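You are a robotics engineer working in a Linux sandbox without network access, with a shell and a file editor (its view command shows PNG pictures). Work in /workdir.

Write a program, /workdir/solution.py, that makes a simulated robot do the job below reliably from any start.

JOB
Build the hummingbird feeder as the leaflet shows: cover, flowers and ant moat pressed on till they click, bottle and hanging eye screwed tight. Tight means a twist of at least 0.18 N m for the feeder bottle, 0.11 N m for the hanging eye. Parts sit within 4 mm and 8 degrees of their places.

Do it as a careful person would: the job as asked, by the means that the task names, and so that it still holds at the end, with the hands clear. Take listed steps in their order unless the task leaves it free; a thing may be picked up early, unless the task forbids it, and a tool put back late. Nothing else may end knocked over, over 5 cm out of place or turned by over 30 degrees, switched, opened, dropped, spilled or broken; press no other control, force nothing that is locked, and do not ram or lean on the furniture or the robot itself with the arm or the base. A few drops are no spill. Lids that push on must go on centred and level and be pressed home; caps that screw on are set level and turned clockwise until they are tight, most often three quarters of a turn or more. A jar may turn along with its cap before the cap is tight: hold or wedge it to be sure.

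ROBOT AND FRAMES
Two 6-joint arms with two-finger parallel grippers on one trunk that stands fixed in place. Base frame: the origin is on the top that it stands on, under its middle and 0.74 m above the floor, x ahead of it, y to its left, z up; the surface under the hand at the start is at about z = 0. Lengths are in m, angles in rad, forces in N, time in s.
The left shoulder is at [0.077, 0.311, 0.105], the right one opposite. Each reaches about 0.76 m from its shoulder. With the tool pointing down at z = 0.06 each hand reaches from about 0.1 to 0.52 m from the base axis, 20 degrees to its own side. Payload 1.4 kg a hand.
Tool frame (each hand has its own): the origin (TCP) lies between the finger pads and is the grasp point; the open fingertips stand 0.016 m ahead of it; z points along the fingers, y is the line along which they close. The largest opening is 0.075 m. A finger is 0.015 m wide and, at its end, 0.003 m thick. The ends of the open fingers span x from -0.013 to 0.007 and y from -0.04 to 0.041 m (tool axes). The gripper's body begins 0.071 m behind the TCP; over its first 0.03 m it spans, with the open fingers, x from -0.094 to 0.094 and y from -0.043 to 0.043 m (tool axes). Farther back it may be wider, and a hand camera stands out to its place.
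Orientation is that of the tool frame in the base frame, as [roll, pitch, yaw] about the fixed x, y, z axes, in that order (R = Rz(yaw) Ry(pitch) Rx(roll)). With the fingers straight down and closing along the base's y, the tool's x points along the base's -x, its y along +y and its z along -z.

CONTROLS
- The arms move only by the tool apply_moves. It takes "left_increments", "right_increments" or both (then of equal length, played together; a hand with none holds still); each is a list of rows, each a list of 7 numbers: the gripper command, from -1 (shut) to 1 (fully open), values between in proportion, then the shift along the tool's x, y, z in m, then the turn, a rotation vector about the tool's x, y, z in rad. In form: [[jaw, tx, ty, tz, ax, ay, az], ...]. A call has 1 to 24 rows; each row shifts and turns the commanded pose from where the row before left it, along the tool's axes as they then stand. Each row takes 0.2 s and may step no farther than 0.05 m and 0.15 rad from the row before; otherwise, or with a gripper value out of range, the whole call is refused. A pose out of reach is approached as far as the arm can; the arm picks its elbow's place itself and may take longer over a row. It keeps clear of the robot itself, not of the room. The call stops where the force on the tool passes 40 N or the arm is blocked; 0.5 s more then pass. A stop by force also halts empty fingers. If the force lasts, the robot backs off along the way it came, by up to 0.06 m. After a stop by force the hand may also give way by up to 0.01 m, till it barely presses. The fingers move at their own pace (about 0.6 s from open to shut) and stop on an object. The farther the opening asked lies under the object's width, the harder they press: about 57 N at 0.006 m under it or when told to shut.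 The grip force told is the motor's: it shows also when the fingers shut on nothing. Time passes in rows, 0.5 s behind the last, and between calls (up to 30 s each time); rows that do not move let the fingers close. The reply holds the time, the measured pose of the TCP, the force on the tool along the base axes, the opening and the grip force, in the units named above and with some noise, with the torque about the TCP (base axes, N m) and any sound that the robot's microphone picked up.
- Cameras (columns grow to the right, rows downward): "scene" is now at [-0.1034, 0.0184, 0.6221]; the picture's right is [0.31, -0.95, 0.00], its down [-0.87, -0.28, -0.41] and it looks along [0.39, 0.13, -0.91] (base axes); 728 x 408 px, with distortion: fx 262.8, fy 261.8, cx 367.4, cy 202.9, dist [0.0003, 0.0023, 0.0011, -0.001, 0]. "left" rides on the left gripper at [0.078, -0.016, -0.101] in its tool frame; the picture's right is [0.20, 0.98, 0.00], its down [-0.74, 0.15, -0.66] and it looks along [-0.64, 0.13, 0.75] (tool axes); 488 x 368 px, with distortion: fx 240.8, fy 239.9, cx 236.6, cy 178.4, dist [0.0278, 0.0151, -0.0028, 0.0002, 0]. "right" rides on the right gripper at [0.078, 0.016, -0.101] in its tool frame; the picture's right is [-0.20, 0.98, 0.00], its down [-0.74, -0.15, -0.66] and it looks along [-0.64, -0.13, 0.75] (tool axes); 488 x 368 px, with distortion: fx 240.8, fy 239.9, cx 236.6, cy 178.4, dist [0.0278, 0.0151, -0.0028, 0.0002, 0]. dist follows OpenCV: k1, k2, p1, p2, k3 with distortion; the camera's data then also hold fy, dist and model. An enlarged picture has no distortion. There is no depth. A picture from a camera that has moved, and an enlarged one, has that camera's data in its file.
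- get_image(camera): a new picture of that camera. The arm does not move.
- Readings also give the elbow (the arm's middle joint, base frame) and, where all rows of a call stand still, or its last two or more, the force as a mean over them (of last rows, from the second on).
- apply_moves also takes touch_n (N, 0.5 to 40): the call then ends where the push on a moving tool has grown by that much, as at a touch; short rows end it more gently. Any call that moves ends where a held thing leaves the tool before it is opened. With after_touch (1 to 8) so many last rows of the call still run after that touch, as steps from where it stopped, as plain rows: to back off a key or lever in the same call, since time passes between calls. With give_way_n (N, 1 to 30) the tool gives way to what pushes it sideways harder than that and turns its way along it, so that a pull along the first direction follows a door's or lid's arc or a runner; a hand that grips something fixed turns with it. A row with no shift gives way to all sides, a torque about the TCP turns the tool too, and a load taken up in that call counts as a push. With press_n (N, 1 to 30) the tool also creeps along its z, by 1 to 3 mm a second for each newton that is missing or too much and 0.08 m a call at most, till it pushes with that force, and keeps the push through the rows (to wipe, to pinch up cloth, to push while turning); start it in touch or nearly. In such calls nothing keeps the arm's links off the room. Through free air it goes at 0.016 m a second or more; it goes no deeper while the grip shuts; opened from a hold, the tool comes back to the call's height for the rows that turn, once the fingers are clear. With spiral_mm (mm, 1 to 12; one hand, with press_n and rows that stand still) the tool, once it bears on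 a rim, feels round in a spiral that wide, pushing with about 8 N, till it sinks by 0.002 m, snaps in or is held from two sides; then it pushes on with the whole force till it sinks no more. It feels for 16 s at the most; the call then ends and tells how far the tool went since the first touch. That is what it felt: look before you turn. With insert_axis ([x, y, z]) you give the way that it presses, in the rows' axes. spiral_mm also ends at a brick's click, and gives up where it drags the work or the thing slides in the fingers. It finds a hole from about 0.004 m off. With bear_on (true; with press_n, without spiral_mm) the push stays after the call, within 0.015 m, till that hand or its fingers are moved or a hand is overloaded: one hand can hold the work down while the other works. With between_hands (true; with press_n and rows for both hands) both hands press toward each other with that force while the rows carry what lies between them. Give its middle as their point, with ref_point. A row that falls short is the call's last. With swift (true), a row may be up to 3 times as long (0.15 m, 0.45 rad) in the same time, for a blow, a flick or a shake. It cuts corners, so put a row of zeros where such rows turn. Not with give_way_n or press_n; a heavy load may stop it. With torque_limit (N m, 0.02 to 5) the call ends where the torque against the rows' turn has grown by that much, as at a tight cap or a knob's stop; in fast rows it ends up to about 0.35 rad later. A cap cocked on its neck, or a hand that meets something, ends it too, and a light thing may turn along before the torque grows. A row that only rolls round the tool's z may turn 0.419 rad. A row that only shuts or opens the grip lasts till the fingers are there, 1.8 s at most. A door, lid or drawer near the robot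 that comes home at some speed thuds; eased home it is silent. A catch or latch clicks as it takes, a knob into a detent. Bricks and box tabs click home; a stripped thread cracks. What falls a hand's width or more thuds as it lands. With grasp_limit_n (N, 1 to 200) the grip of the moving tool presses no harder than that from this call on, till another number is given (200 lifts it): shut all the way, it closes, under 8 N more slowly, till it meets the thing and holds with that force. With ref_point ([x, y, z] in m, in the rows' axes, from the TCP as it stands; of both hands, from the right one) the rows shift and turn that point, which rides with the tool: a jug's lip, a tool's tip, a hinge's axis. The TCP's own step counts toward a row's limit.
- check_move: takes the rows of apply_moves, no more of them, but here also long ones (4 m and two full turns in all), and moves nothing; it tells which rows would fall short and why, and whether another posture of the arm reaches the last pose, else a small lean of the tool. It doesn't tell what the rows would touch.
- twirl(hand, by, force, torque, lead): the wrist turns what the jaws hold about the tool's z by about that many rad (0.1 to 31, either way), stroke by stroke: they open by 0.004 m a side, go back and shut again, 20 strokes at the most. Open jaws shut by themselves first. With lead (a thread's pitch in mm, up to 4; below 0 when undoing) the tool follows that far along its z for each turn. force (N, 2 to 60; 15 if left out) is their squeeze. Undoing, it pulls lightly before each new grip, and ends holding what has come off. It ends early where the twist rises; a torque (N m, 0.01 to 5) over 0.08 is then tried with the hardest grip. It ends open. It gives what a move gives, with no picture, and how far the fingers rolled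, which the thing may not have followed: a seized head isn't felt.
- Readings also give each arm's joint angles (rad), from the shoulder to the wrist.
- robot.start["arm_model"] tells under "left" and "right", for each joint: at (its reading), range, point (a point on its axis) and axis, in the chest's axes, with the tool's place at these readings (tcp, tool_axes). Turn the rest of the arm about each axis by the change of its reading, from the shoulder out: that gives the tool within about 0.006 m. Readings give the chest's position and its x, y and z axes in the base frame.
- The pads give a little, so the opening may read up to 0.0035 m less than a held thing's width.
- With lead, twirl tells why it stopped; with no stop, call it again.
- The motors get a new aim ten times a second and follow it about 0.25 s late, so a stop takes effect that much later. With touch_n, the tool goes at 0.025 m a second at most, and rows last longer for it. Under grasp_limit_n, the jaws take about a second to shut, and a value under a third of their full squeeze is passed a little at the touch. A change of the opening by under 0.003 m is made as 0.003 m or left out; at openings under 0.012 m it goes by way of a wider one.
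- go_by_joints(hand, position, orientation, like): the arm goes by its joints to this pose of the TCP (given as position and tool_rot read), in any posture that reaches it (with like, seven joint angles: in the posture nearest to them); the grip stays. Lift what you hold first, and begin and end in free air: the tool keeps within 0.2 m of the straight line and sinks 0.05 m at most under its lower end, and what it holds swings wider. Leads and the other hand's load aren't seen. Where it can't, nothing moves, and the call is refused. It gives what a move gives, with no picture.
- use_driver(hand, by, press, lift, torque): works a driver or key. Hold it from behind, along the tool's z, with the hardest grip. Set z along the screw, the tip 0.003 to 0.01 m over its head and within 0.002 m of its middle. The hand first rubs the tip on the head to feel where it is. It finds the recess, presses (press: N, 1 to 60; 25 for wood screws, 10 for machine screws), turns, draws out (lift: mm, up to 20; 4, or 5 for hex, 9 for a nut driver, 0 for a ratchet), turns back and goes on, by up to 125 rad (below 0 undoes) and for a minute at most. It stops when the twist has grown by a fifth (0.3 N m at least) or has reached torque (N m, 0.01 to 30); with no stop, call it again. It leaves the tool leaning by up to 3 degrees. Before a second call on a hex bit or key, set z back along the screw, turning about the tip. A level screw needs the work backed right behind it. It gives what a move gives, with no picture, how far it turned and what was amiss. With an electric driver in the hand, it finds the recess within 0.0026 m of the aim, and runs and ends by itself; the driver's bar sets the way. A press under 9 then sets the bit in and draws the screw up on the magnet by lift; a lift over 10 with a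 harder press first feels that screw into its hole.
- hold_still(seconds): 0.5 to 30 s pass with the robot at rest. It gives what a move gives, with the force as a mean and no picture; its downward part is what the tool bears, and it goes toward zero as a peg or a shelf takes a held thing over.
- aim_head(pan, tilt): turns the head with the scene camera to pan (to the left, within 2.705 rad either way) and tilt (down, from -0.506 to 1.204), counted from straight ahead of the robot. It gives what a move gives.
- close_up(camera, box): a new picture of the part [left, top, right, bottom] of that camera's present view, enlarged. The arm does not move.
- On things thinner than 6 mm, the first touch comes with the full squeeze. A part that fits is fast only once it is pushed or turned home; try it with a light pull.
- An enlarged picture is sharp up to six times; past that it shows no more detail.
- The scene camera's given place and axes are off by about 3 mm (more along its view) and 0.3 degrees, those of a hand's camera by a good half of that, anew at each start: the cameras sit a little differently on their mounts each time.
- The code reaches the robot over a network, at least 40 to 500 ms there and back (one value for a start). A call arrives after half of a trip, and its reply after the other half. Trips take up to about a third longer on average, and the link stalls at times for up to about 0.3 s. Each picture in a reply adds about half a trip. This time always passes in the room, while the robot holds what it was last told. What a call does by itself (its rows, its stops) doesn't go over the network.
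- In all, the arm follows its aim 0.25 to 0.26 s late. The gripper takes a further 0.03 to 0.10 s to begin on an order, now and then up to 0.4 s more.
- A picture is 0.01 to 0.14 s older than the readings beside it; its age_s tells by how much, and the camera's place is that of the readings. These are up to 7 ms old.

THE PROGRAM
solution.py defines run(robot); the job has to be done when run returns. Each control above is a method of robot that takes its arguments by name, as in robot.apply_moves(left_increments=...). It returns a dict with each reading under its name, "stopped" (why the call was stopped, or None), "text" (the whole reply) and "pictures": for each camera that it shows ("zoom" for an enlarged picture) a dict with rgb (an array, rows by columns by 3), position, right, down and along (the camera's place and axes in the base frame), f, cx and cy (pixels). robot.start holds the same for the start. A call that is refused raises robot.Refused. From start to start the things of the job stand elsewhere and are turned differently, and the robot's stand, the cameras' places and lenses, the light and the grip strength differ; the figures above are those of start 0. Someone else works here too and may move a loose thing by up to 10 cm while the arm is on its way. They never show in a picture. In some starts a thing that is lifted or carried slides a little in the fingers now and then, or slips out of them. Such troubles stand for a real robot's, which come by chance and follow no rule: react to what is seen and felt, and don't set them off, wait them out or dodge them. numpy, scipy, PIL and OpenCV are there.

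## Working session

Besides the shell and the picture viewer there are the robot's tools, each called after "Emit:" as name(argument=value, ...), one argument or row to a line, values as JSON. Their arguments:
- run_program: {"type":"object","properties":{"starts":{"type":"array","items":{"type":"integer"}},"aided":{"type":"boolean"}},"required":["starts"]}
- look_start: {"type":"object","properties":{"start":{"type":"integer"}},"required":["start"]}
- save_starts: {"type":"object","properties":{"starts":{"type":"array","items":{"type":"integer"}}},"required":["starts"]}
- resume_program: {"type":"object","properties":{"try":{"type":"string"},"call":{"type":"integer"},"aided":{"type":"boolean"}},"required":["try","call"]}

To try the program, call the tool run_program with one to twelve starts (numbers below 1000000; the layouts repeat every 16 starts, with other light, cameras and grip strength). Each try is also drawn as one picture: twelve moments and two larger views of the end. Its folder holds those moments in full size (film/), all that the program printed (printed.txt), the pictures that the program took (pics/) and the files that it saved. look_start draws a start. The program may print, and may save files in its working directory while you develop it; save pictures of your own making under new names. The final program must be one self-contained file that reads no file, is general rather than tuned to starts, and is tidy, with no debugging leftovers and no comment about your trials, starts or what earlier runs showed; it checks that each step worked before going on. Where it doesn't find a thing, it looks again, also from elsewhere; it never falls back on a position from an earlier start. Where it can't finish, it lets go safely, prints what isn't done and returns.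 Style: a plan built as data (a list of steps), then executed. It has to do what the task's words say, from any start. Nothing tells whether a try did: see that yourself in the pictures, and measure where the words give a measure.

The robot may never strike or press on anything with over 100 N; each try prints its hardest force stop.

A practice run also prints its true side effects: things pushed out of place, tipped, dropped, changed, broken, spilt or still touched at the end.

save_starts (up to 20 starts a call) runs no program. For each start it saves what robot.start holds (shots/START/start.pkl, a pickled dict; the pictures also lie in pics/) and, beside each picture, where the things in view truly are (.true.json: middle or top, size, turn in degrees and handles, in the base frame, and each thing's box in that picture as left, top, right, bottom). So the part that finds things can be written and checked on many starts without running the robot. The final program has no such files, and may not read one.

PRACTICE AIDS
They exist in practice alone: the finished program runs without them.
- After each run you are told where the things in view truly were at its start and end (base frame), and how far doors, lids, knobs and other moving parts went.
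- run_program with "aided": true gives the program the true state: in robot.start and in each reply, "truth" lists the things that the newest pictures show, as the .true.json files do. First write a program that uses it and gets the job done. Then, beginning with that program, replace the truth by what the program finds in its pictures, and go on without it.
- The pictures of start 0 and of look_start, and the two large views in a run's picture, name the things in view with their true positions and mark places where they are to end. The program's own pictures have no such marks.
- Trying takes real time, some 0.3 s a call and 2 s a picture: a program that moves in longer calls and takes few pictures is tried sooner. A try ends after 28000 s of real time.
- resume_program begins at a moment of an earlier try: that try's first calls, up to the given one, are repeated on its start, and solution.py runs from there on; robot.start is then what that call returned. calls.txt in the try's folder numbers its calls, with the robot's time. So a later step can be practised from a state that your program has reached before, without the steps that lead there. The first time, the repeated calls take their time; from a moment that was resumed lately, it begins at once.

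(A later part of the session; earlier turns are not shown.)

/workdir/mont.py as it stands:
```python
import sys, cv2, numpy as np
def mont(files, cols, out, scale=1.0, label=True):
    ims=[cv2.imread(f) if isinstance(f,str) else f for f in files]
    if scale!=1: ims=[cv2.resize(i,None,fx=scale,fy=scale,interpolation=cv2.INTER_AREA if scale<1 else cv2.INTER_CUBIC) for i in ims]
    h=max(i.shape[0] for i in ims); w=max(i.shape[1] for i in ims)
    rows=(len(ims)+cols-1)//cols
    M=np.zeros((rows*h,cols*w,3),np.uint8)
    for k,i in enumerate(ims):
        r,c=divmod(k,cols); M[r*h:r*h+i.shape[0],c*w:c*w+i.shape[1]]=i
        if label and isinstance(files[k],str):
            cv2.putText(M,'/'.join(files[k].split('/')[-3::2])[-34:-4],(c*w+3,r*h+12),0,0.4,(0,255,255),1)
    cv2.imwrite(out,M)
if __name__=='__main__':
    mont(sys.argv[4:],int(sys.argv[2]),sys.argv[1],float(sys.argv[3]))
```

View /workdir/tmp/d.png

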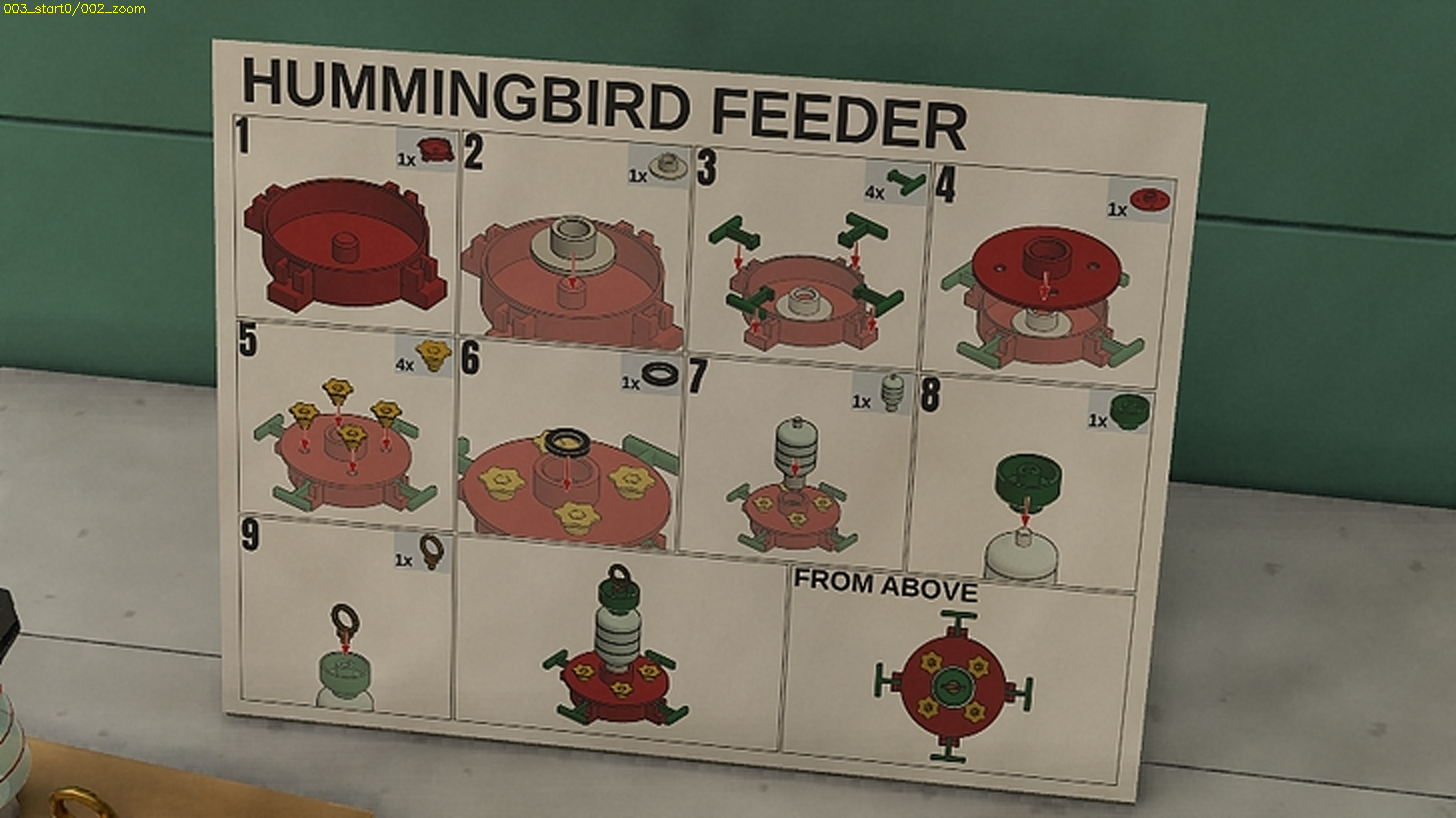

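View /workdir/tmp/a.png

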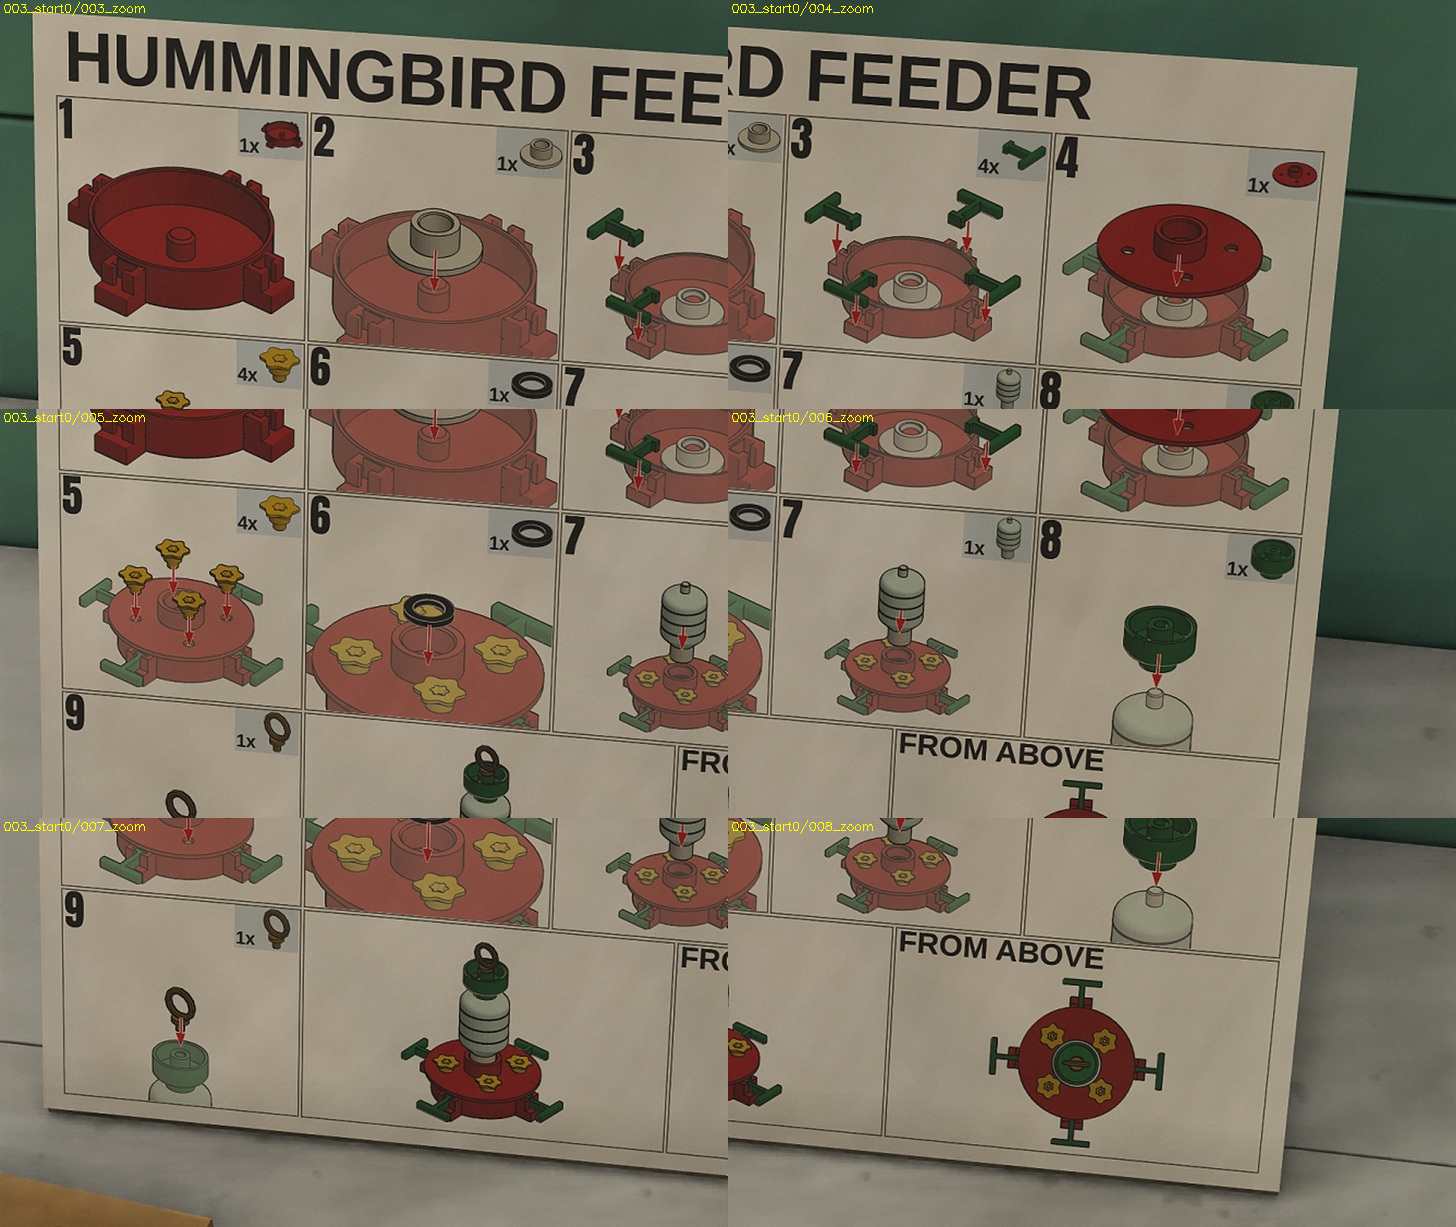

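View /workdir/tmp/b.png

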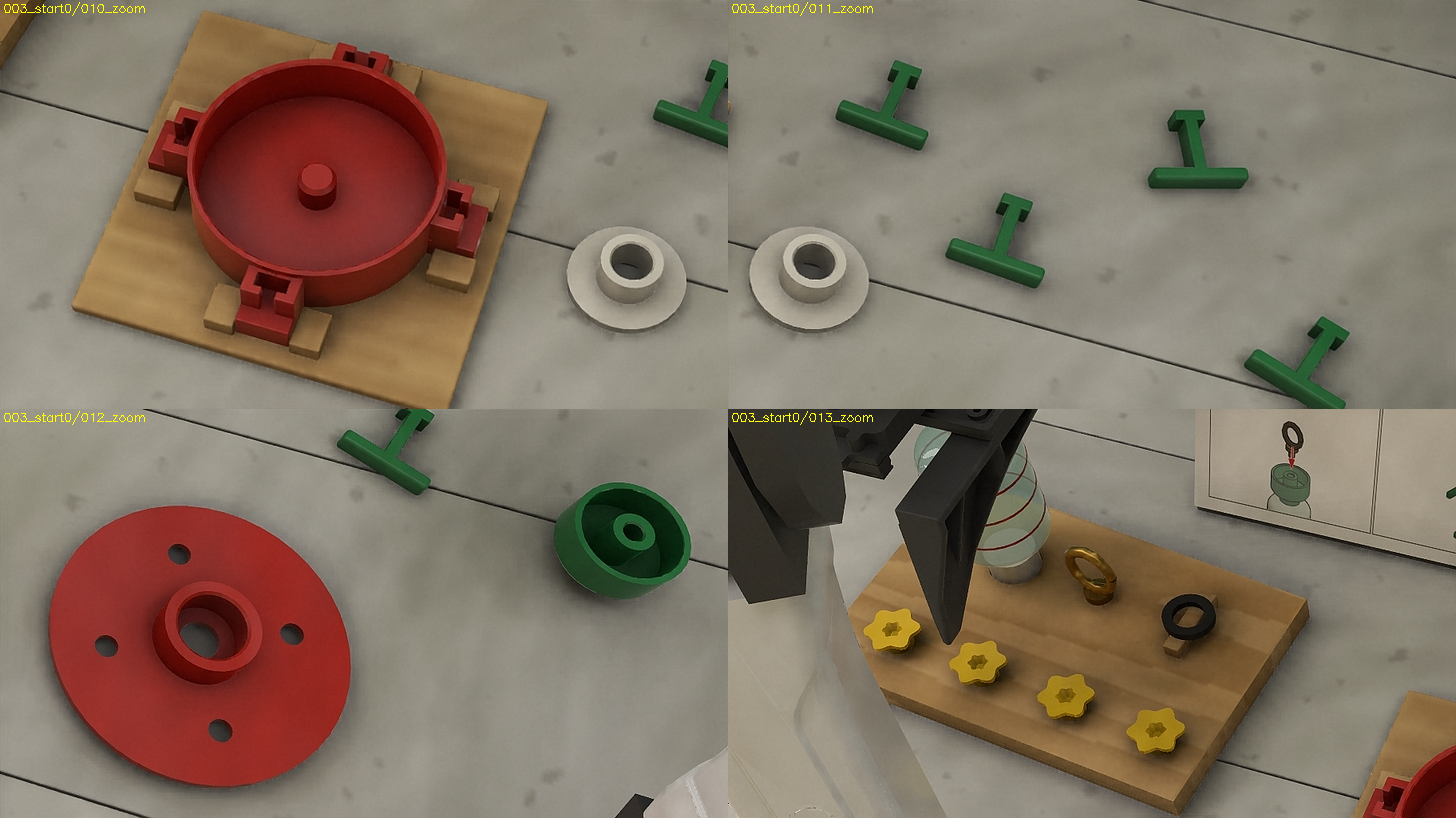

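View /workdir/tmp/c.png

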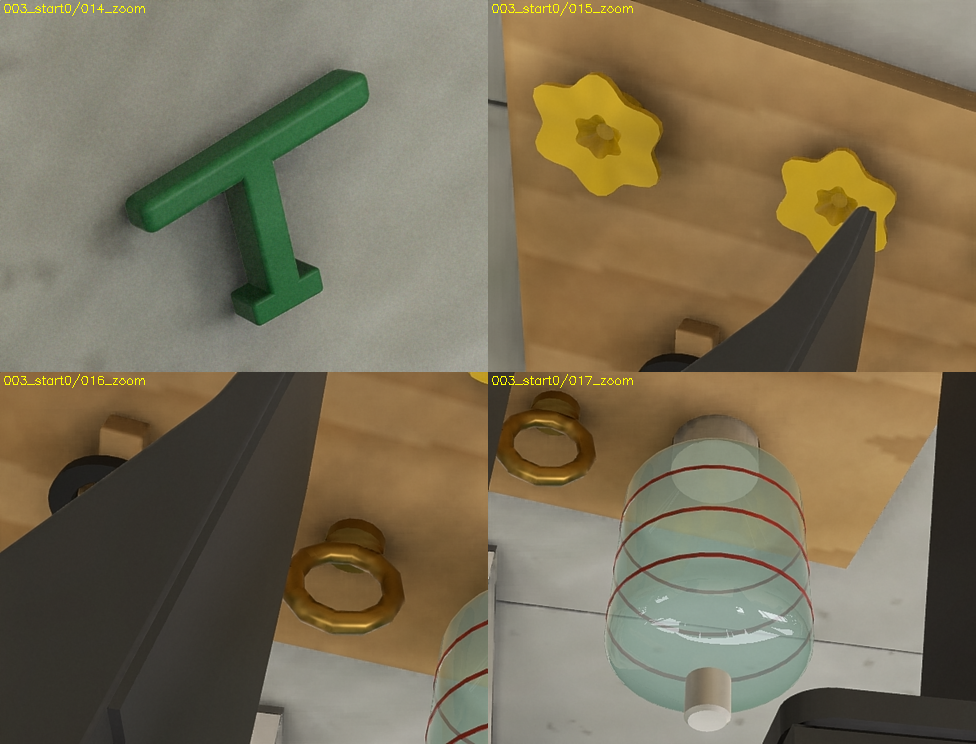

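```bash
cd /workdir && python3 - <<'EOF'
import json,glob,pickle
for s in range(16):
    try: d=pickle.load(open(f'shots/{s}/start.pkl','rb'))
    except: continue
    th={}
    for c in ('scene','left','right'):
        for t in json.load(open(f'shots/{s}/pics/000_{c}.true.json'))['things']:
            th[(t['name'],tuple(t['centre']))]=t
    print('==',s, d['left_position'],d['left_tool_rot'],d['right_position'],d['right_tool_rot'],d['head pan, tilt'],d['chest position'], d['pictures']['scene']['f'], d['pictures']['left']['f'])
    print('  '+'; '.join(f"{t['name'].split()[-1]} {t['centre'][0]:.3f},{t['centre'][1]:.3f},{t['yaw']:.0f}" for t in th.values()))
    if s==0: ref={t['name']:(t['size'],t['foot_top_z']) for t in th.values()}
    for t in th.values():
        if t['name'] not in ref or ref[t['name']]!=(t['size'],t['foot_top_z']): print('   diff',t['name'],t['size'],t['foot_top_z'])
EOF
python3 mont.py tmp/a.png 3 0.7 shots/{1,2,3,4,5,6,7,8,10,11,12,13,14,15}/pics/000_scene.png
```

```text
== 0 [0.2663, 0.4672, 0.1128] [3.14, -0.014, -3.119] [0.3991, -0.2935, 0.1211] [3.131, -0.018, 3.134] [0.314, 1.15] [-0.0, -0.0001, 0.1049] 262.8 240.8
  valve 0.293,0.004,-90; perch 0.400,-0.011,173; perch 0.342,-0.076,175; perch 0.416,-0.151,-162; perch 0.321,-0.217,159; ring 0.371,0.363,-96; cover 0.187,-0.142,-113; port 0.312,0.512,-96; port 0.306,0.457,-96; port 0.300,0.403,-96; port 0.294,0.348,-96; bottle 0.384,0.477,-96; moat 0.287,-0.311,-99; eye 0.378,0.422,-96; board 0.349,0.433,-96; dish 0.288,0.150,-90
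== 1 [0.397, 0.2936, 0.1134] [-3.128, -0.012, -3.133] [0.3981, -0.2939, 0.122] [3.129, -0.017, 3.133] [0.555, 1.014] [-0.0001, -0.0001, 0.1047] 279.5 240.8
  valve 0.146,0.224,-91; perch 0.218,0.104,-164; perch 0.296,-0.050,167; perch 0.433,0.039,149; perch 0.332,-0.174,170; cover 0.152,-0.047,-66; port 0.225,0.605,-91; port 0.224,0.550,-91; port 0.223,0.495,-91; bottle 0.300,0.576,-91; moat 0.184,-0.195,-102; eye 0.299,0.521,-91; leaflet 0.543,0.352,-93; dish 0.288,0.250,-90; board 0.269,0.529,-91
   diff leaflet [0.42, 0.193, 0.265] [0.0, 0.265]
== 2 [0.3976, 0.2931, 0.113] [-3.126, -0.01, -3.135] [0.3988, -0.2931, 0.1211] [3.128, -0.017, 3.133] [0.405, 1.038] [-0.0, -0.0001, 0.1049] 276.2 240.8
  valve 0.133,0.013,-113; perch 0.298,0.009,179; perch 0.360,-0.103,-165; perch 0.306,-0.181,-167; perch 0.496,-0.162,-180; ring 0.271,0.393,-77; cover 0.169,-0.135,-86; port 0.166,0.514,-77; port 0.178,0.460,-77; port 0.203,0.353,-77; bottle 0.245,0.504,-77; moat 0.237,-0.290,-74; dish 0.288,0.150,-90; board 0.226,0.451,-77; leaflet 0.569,0.097,-84
   diff leaflet [0.42, 0.193, 0.265] [0.0, 0.265]
== 3 [0.2747, 0.4591, 0.1139] [3.14, -0.009, -3.119] [0.3983, -0.2928, 0.1214] [3.129, -0.019, 3.138] [0.169, 1.094] [-0.0001, 0.0001, 0.1051] 284.6 240.8
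  valve 0.174,-0.024,-91; perch 0.285,-0.018,172; perch 0.426,-0.033,-159; perch 0.321,-0.116,180; perch 0.364,-0.256,-171; ring 0.265,0.335,-78; cover 0.171,-0.151,-100; port 0.185,0.351,-78; port 0.196,0.297,-78; bottle 0.242,0.447,-78; moat 0.237,-0.309,-66; eye 0.253,0.393,-78; board 0.222,0.394,-78; dish 0.288,0.150,-90; leaflet 0.554,0.248,-89
   diff leaflet [0.42, 0.193, 0.265] [0.0, 0.265]
== 4 [0.2686, 0.4659, 0.1135] [3.14, -0.009, -3.121] [0.3984, -0.2944, 0.1215] [3.131, -0.019, 3.135] [0.021, 0.929] [0.0001, -0.0, 0.1048] 264.4 240.8
  valve 0.287,0.006,-102; perch 0.379,-0.011,172; perch 0.358,-0.088,154; perch 0.482,-0.181,170; perch 0.331,-0.297,172; ring 0.412,0.378,-85; cover 0.181,-0.151,-80; port 0.324,0.512,-85; port 0.329,0.458,-85; port 0.334,0.403,-85; port 0.339,0.348,-85; bottle 0.401,0.492,-85; moat 0.235,-0.291,-114; eye 0.406,0.437,-85; board 0.375,0.442,-85; dish 0.288,0.150,-90
== 5 [0.3969, 0.2926, 0.1148] [-3.124, -0.012, -3.136] [0.3981, -0.2936, 0.1224] [3.129, -0.016, 3.136] [0.208, 1.005] [0.0, 0.0, 0.1049] 284.9 240.8
  valve 0.158,-0.006,-92; perch 0.324,-0.003,-150; perch 0.452,-0.111,-150; perch 0.320,-0.156,162; perch 0.454,-0.261,161; ring 0.395,0.320,-93; cover 0.196,-0.148,-75; port 0.327,0.465,-93; port 0.324,0.411,-93; port 0.322,0.356,-93; port 0.319,0.301,-93; bottle 0.401,0.434,-93; moat 0.232,-0.309,-98; eye 0.398,0.380,-93; board 0.368,0.388,-93; dish 0.288,0.150,-90
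== 6 [0.3983, 0.2932, 0.1112] [-3.126, -0.01, -3.133] [0.3988, -0.2929, 0.1203] [3.126, -0.019, 3.138] [0.14, 1.105] [0.0, -0.0001, 0.1049] 305.5 240.8
  valve 0.152,0.062,-68; perch 0.340,-0.036,-156; perch 0.326,-0.109,-178; perch 0.388,-0.189,-153; perch 0.357,-0.267,156; ring 0.322,0.374,-60; cover 0.180,-0.143,-108; port 0.186,0.460,-60; port 0.241,0.365,-60; port 0.268,0.317,-60; bottle 0.264,0.474,-60; moat 0.275,-0.319,-122; eye 0.292,0.426,-60; leaflet 0.534,0.157,-87; dish 0.288,0.150,-90; board 0.262,0.417,-60
   diff leaflet [0.42, 0.193, 0.265] [0.0, 0.265]
== 7 [0.2492, 0.4846, 0.0985] [3.133, -0.014, -3.121] [0.3975, -0.2935, 0.1213] [3.13, -0.023, 3.138] [0.483, 1.077] [-0.0, -0.0001, 0.105] 249.3 240.8
  valve 0.084,0.066,-103; perch 0.357,-0.022,-173; perch 0.222,0.009,172; perch 0.352,-0.131,163; perch 0.472,-0.145,-166; ring 0.291,0.348,-105; cover 0.195,-0.130,-101; port 0.255,0.504,-105; port 0.241,0.451,-105; port 0.227,0.398,-105; port 0.212,0.345,-105; bottle 0.320,0.458,-105; moat 0.218,-0.270,-85; eye 0.306,0.405,-105; board 0.279,0.420,-105; dish 0.288,0.150,-90
== 8 [0.265, 0.4699, 0.1042] [3.138, -0.014, -3.124] [0.3983, -0.2944, 0.123] [3.131, -0.014, 3.136] [0.188, 1.056] [-0.0001, -0.0, 0.105] 251.0 240.8
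  valve 0.221,-0.026,-87; perch 0.321,0.001,-140; perch 0.393,-0.029,-171; perch 0.381,-0.122,178; perch 0.444,-0.252,158; ring 0.389,0.385,-80; cover 0.236,-0.153,-104; port 0.292,0.512,-80; port 0.301,0.458,-80; port 0.310,0.403,-80; port 0.319,0.349,-80; bottle 0.370,0.497,-80; moat 0.248,-0.283,-92; eye 0.379,0.443,-80; board 0.348,0.446,-80; dish 0.288,0.150,-90
== 10 [0.3975, 0.2934, 0.1151] [-3.129, -0.01, -3.133] [0.3976, -0.2933, 0.1224] [3.126, -0.017, 3.141] [0.19, 0.993] [-0.0001, 0.0, 0.1051] 332.2 240.8
  valve 0.090,0.072,-121; perch 0.263,-0.009,148; perch 0.421,-0.113,177; perch 0.343,-0.190,-166; perch 0.455,-0.205,-173; ring 0.406,0.317,-95; cover 0.176,-0.136,-98; port 0.343,0.465,-95; port 0.338,0.410,-95; port 0.334,0.356,-95; port 0.329,0.301,-95; bottle 0.415,0.431,-95; moat 0.266,-0.278,-90; eye 0.411,0.377,-95; board 0.382,0.387,-95; dish 0.288,0.150,-90
== 11 [0.2639, 0.465, 0.1265] [-3.141, -0.015, -3.124] [0.3979, -0.294, 0.1205] [3.129, -0.021, 3.136] [0.339, 1.0] [0.0001, 0.0, 0.105] 334.5 240.8
  valve 0.201,-0.005,-90; perch 0.371,-0.029,168; perch 0.300,0.008,146; perch 0.393,-0.127,163; perch 0.382,-0.262,-144; ring 0.287,0.353,-71; cover 0.163,-0.125,-94; port 0.188,0.411,-71; port 0.206,0.359,-71; port 0.224,0.307,-71; bottle 0.250,0.461,-71; moat 0.222,-0.272,-79; eye 0.268,0.409,-71; board 0.237,0.406,-71; leaflet 0.501,0.268,-81; dish 0.238,0.150,-90
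   diff leaflet [0.42, 0.193, 0.265] [0.0, 0.265]
== 12 [0.3969, 0.293, 0.1129] [-3.126, -0.012, -3.133] [0.398, -0.2938, 0.1212] [3.131, -0.021, 3.136] [0.188, 1.077] [0.0, 0.0003, 0.1051] 336.1 240.8
  valve 0.118,0.009,-56; perch 0.336,0.007,-137; perch 0.364,-0.073,-162; perch 0.412,-0.162,-158; perch 0.323,-0.280,-168; ring 0.399,0.315,-92; cover 0.222,-0.136,-76; port 0.330,0.460,-92; port 0.327,0.405,-92; port 0.325,0.350,-92; port 0.323,0.295,-92; bottle 0.403,0.430,-92; moat 0.237,-0.289,-89; eye 0.401,0.375,-92; board 0.372,0.383,-92; dish 0.288,0.150,-90
== 13 [0.3964, 0.2922, 0.1128] [-3.126, -0.015, -3.138] [0.3978, -0.2928, 0.1213] [3.126, -0.023, 3.135] [0.302, 0.969] [-0.0, -0.0, 0.1052] 280.8 240.8
  valve 0.077,0.116,-52; perch 0.347,-0.002,175; perch 0.412,-0.094,149; perch 0.435,-0.197,156; perch 0.365,-0.208,-159; ring 0.312,0.323,-101; cover 0.227,-0.145,-69; port 0.245,0.368,-101; port 0.234,0.314,-101; bottle 0.334,0.435,-101; moat 0.264,-0.318,-63; eye 0.323,0.381,-101; leaflet 0.533,0.170,-96; board 0.295,0.394,-101; dish 0.288,0.150,-90
   diff leaflet [0.42, 0.193, 0.265] [0.0, 0.265]
== 14 [0.3969, 0.2927, 0.1099] [-3.126, -0.012, -3.138] [0.3984, -0.293, 0.1207] [3.126, -0.021, 3.138] [0.194, 1.11] [0.0001, -0.0, 0.1049] 283.5 240.8
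  valve 0.097,0.092,-97; perch 0.292,0.004,149; perch 0.283,-0.094,153; perch 0.377,-0.171,-153; perch 0.450,-0.233,152; ring 0.298,0.342,-68; cover 0.142,-0.132,-100; port 0.176,0.446,-68; port 0.217,0.344,-68; port 0.237,0.293,-68; moat 0.287,-0.314,-112; eye 0.276,0.398,-68; dish 0.288,0.150,-90; board 0.245,0.394,-68; leaflet 0.521,0.115,-88
   diff leaflet [0.42, 0.193, 0.265] [0.0, 0.265]
== 15 [0.3978, 0.2931, 0.1161] [-3.126, -0.01, -3.133] [0.3057, -0.2941, 0.1234] [3.128, -0.015, 3.136] [0.061, 0.958] [-0.0001, -0.0, 0.1048] 252.3 240.8
  valve 0.194,0.198,-113; perch 0.334,0.039,142; perch 0.243,0.095,130; perch 0.187,-0.105,144; perch 0.233,-0.192,107; ring 0.528,0.358,-130; cover 0.161,0.023,-135; port 0.561,0.516,-130; port 0.526,0.473,-130; port 0.491,0.431,-130; port 0.455,0.389,-130; bottle 0.601,0.446,-130; moat 0.083,-0.084,-96; eye 0.566,0.404,-130; dish 0.380,0.185,-135; board 0.548,0.429,-130
```

View /workdir/tmp/a.png

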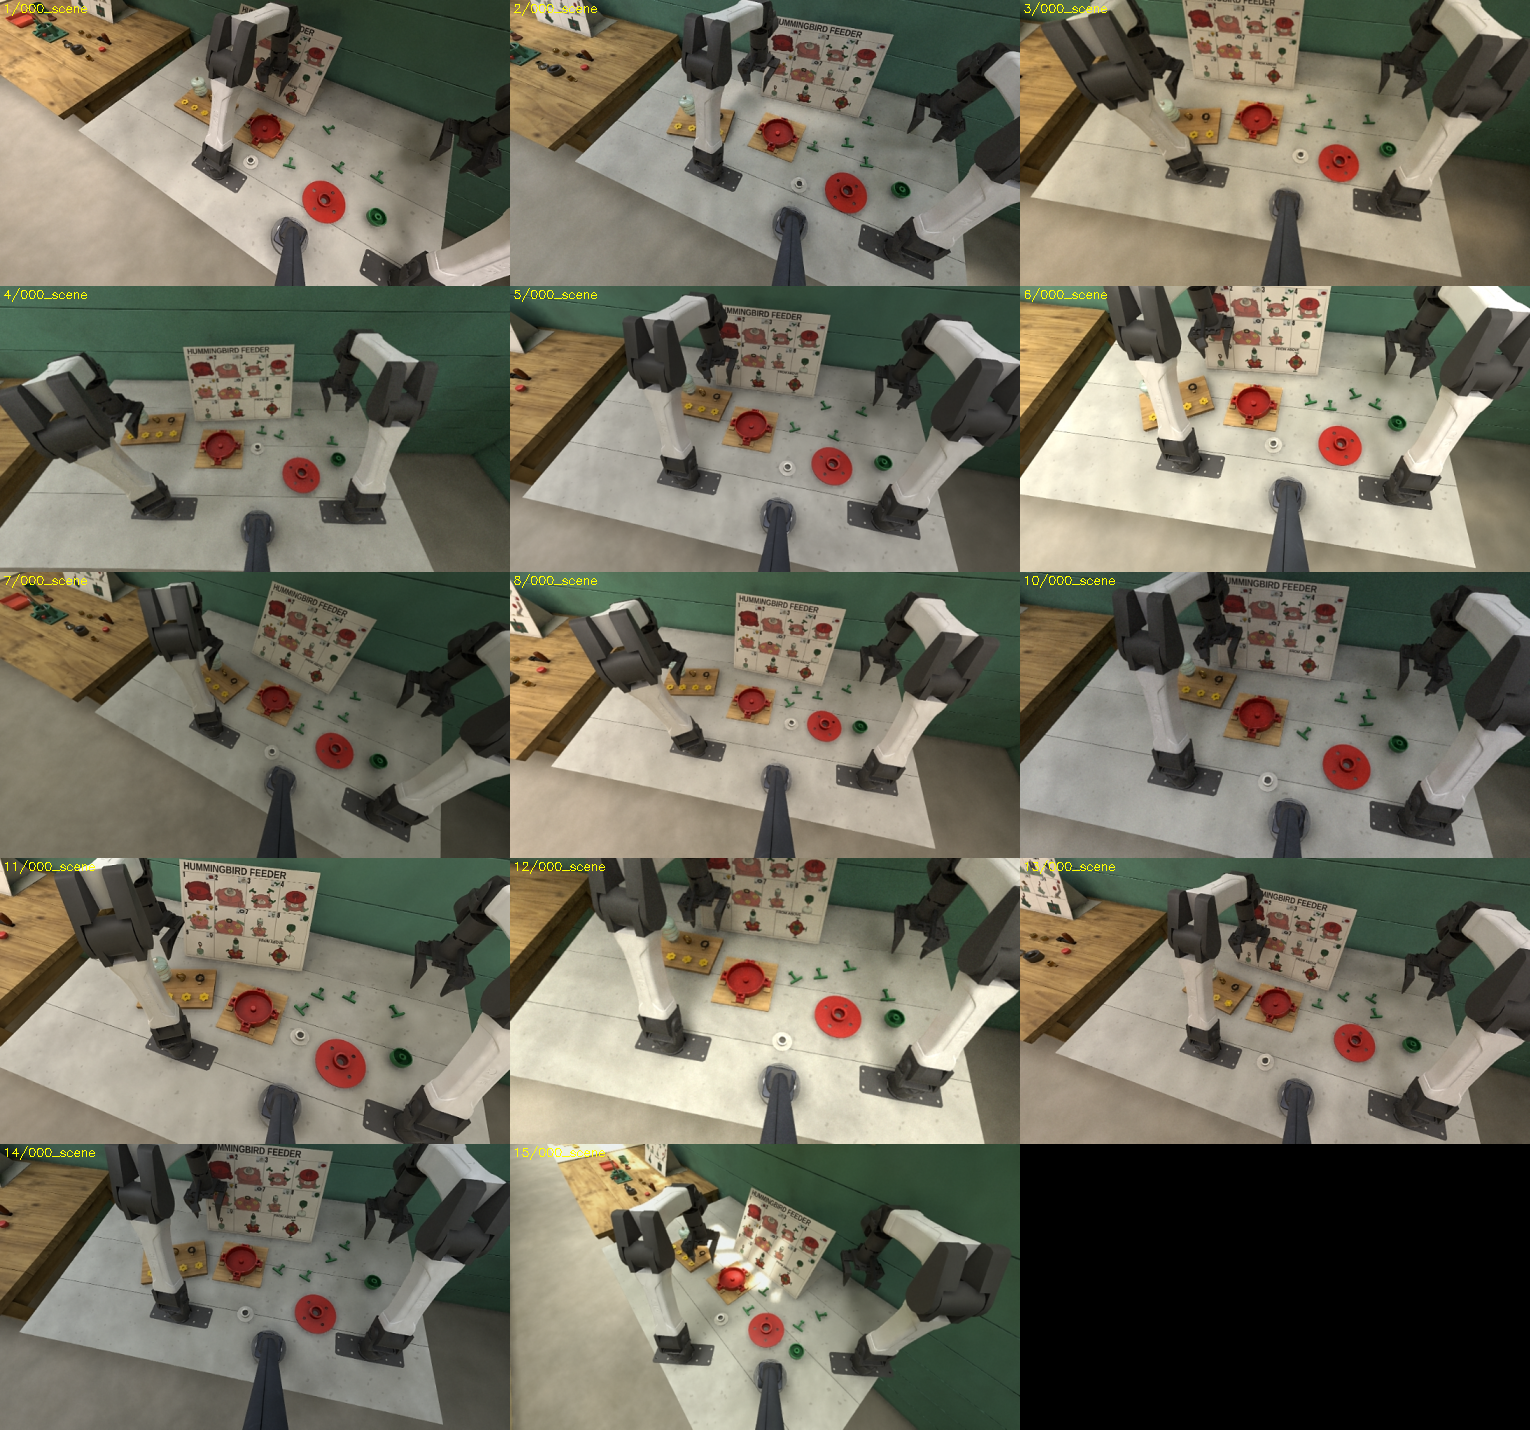

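```bash
cd /workdir && cat > solution.py <<'EOF'
import numpy as np, pickle, os, time
from scipy.spatial.transform import Rotation as Ro
def run(robot):
    print(os.getcwd())
    log=[]
    def mv(rows,tag,**k):
        t=time.time()
        r=robot.apply_moves(right_increments=rows,**k)
        log.append((tag,rows,{k:v for k,v in r.items() if k!='pictures'},time.time()-t))
        return r
    log.append(('start',[],{k:v for k,v in robot.start.items() if k!='pictures'},0))
    r=mv([[1,0,0,0,0,0,0]],'zero'); print(r['text'], r['pictures'].keys(), r.keys())
    for i in range(2): mv([[1,0,0,0,0,0,0]],'zero')
    mv([[1,0.02,0.01,0,0,0,0]]*5,'big')
    for i in range(2): mv([[1,0,0,0,0,0,0]],'zero')
    for ax in range(3):
        for sg,n in ((1,10),(-1,20),(1,10)):
            for i in range(n):
                row=[1,0,0,0,0,0,0]; row[1+ax]=sg*0.0015
                mv([row],f'ax{ax}')
    for sg,n in ((1,6),(-1,12),(1,6)):
        for i in range(n):
            mv([[1,0,0,0,0,0,sg*0.01]],'rz')
    r=robot.check_move(right_increments=[[1,0,0,-0.1,0,0,0]]); print(r)
    r=robot.hold_still(seconds=3); print(r['text'])
    pickle.dump(log,open('log.pkl','wb'))
EOF
```

```text
(no output)
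```

Emit:
run_program(
  starts=[0],
)

```text
start 0: the program ran to its end; ended at 126 s after 152 calls; force stops 0; side effects: none; picture: runs/004_start0/film.png
truly, at the start (base frame, m): float valve middle [0.293, 0.004, 0.009], turned -90.0 degrees; perch middle [0.4, -0.011, 0.005], turned 173.0 degrees; perch middle [0.342, -0.076, 0.005], turned 175.0 degrees; perch middle [0.416, -0.151, 0.005], turned -162.0 degrees; perch middle [0.321, -0.217, 0.005], turned 159.0 degrees; sealing ring middle [0.371, 0.363, 0.023], turned -96.0 degrees; feeder cover middle [0.187, -0.142, 0.014], turned -113.0 degrees; flower port middle [0.312, 0.512, 0.016], turned -96.0 degrees; flower port middle [0.306, 0.457, 0.016], turned -96.0 degrees; flower port middle [0.3, 0.403, 0.016], turned -96.0 degrees; flower port middle [0.294, 0.348, 0.016], turned -96.0 degrees; feeder bottle middle [0.384, 0.477, 0.059], turned -96.0 degrees; ant moat middle [0.287, -0.311, 0.017], turned -99.0 degrees; hanging eye middle [0.378, 0.422, 0.026], turned -96.0 degrees; parts board middle [0.349, 0.433, 0.011], turned -96.0 degrees; feeder dish middle [0.288, 0.15, 0.02], turned -90.0 degrees
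truly, at the end (base frame, m): float valve middle [0.293, 0.004, 0.009], turned -90.0 degrees; perch middle [0.4, -0.011, 0.005], turned 173.0 degrees; perch middle [0.342, -0.076, 0.005], turned 175.0 degrees; perch middle [0.416, -0.151, 0.005], turned -162.0 degrees; perch middle [0.321, -0.217, 0.005], turned 159.0 degrees; sealing ring middle [0.371, 0.363, 0.023], turned -96.0 degrees; feeder cover middle [0.187, -0.142, 0.014], turned -113.0 degrees; flower port middle [0.312, 0.512, 0.016], turned -96.0 degrees; flower port middle [0.306, 0.457, 0.016], turned -96.0 degrees; flower port middle [0.3, 0.403, 0.016], turned -96.0 degrees; flower port middle [0.294, 0.348, 0.016], turned -96.0 degrees; feeder bottle middle [0.384, 0.477, 0.059], turned -96.0 degrees; ant moat middle [0.287, -0.311, 0.017], turned -99.0 degrees; hanging eye middle [0.378, 0.422, 0.026], turned -96.0 degrees; parts board middle [0.349, 0.433, 0.011], turned -96.0 degrees; feeder dish middle [0.288, 0.15, 0.02], turned -90.0 degrees
0.1
left_joint angles: [-0.588, 0.124, 0.0, 1.745, 1.285, 1.58, -0.564]
left_elbow: [0.1041, 0.3292, 0.3671]
right_position: [0.3991, -0.2932, 0.1211]
right_tool_rot: [3.131, -0.018, 3.134]
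right_ft_force: [-0.5, -0.6, 0.3]
right_mean force: [-0.03, 0.2, 0.16]
right_moment: [-0.02, 0.0, -0.02]
right_grip_width: 0.0749
right_finger_force: 0.0
right_joint angles: [0.012, 0.454, 0.0, 1.285, 1.419, 1.56, 0.019]
right_elbow: [0.196, -0.298, 0.342]
right joints allow a turn about the tool's z of: [2.094, -2.094]
chest position: [-0.0, -0.0001, 0.1049]
chest axes: [[1.0, 0.0, 0.0], [0.0, 1.0, 0.0], [0.0, 0.0, 1.0]]
head pan, tilt: [0.314, 1.15] dict_keys([]) dict_keys(['stopped', 'text', 'time_s', 'left_position', 'left_tool_rot', 'left_ft_force', 'left_mean force', 'left_moment', 'left_grip_width', 'left_finger_force', 'left_joint angles', 'left_elbow', 'right_position', 'right_tool_rot', 'right_ft_force', 'right_mean force', 'right_moment', 'right_grip_width', 'right_finger_force', 'right_joint angles', 'right_elbow', "right joints allow a turn about the tool's z of", 'chest position', 'chest axes', 'head pan, tilt', 'pictures'])
{'stopped': None, 'text': 'right hand would fall short: row 1 (row 1: joint 4 at its end (1 is at the shoulder); short by 0.049 m and 0.0 rad; no clear posture reaches the last pose from here; it does with the tool turned by [0.192, -0.192, 0.0] rad about the base axes)', 'right hand would fall short': 'row 1 (row 1: joint 4 at its end (1 is at the shoulder); short by 0.049 m and 0.0 rad; no clear posture reaches the last pose from here; it does with the tool turned by [0.192, -0.192, 0.0] rad about the base axes)', 'pictures': {}}
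time_s: 125.9
left_position: [0.2662, 0.4674, 0.1128]
left_tool_rot: [3.14, -0.014, -3.119]
left_ft_force: [0.0, 0.2, 0.2]
left_mean force: [-0.08, 0.1, 0.02]
left_moment: [-0.01, 0.01, 0.0]
left_grip_width: 0.0749
left_finger_force: 0.1
left_joint angles: [-0.588, 0.124, 0.0, 1.745, 1.285, 1.58, -0.564]
left_elbow: [0.1041, 0.3292, 0.3671]
right_position: [0.2996, -0.2441, 0.1222]
right_tool_rot: [3.131, -0.033, -3.133]
right_ft_force: [1.5, -0.3, 2.0]
right_mean force: [2.44, 0.14, 0.83]
right_moment: [-0.02, 0.06, 0.06]
right_grip_width: 0.0749
right_finger_force: 0.1
right_joint angles: [0.187, 0.093, 0.0, 1.747, 1.333, 1.555, 0.178]
right_elbow: [0.1032, -0.2918, 0.3681]
chest position: [-0.0, -0.0001, 0.1049]
chest axes: [[1.0, 0.0, 0.0], [0.0, 1.0, 0.0], [0.0, 0.0, 1.0]]
head pan, tilt: [0.314, 1.15]
```

```bash
cd /workdir; ls runs/* -d; ls runs/004*; head -30 runs/004*/printed.txt | cut -c1-600
```

```text
runs/002_start0
runs/003_start0
runs/004_start0
calls.txt
film
film.png
log.pkl
pics
printed.txt
solution.py
/workdir/runs/004_start0
time_s: 0.8
left_position: [0.2662, 0.4674, 0.1128]
left_tool_rot: [3.14, -0.014, -3.119]
left_ft_force: [0.1, 0.0, 0.1]
left_mean force: [0.2, -0.02, 0.2]
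left_moment: [0.01, -0.01, -0.01]
left_grip_width: 0.0749
left_finger_force: 0.1
left_joint angles: [-0.588, 0.124, 0.0, 1.745, 1.285, 1.58, -0.564]
left_elbow: [0.1041, 0.3292, 0.3671]
right_position: [0.3991, -0.2932, 0.1211]
right_tool_rot: [3.131, -0.018, 3.134]
right_ft_force: [-0.5, -0.6, 0.3]
right_mean force: [-0.03, 0.2, 0.16]
right_moment: [-0.02, 0.0, -0.02]
right_grip_width: 0.0749
right_finger_force: 0.0
right_joint angles: [0.012, 0.454, 0.0, 1.285, 1.419, 1.56, 0.019]
right_elbow: [0.196, -0.298, 0.342]
right joints allow a turn about the tool's z of: [2.094, -2.094]
chest position: [-0.0, -0.0001, 0.1049]
chest axes: [[1.0, 0.0, 0.0], [0.0, 1.0, 0.0], [0.0, 0.0, 1.0]]
head pan, tilt: [0.314, 1.15] dict_keys([]) dict_keys(['stopped', 'text', 'time_s', 'left_position', 'left_tool_rot', 'left_ft_force', 'left_mean force', 'left_moment', 'left_grip_width', 'left_finger_force', 'left_joint angles', 'left_elbow', 'right_position', 'right_tool_rot', 'right_ft_force', 'right_mean force', 'right_moment', 'right_grip_width', 'right_finger_force', 'right_joint angles', 'right_elbow', "right joints allow a turn about the tool's z of", 'chest position', 'chest axes', 'head pan, tilt', 'pictures'])
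{'stopped': None, 'text': 'right hand would fall short: row 1 (row 1: joint 4 at its end (1 is at the shoulder); short by 0.049 m and 0.0 rad; no clear posture reaches the last pose from here; it does with the tool turned by [0.192, -0.192, 0.0] rad about the base axes)', 'right hand would fall short': 'row 1 (row 1: joint 4 at its end (1 is at the shoulder); short by 0.049 m and 0.0 rad; no clear posture reaches the last pose from here; it does with the tool turned by [0.192, -0.192, 0.0] rad about the base axes)', 'pictures': {}}
time_s: 125.9
left_position: [0.2662, 0.4674, 0.1128]
left_tool_rot: [3.14, -0.014, -3.119]
left_ft_force: [0.0, 0.2, 0.2]
left_mean force: [-0.08, 0.1, 0.02]
```

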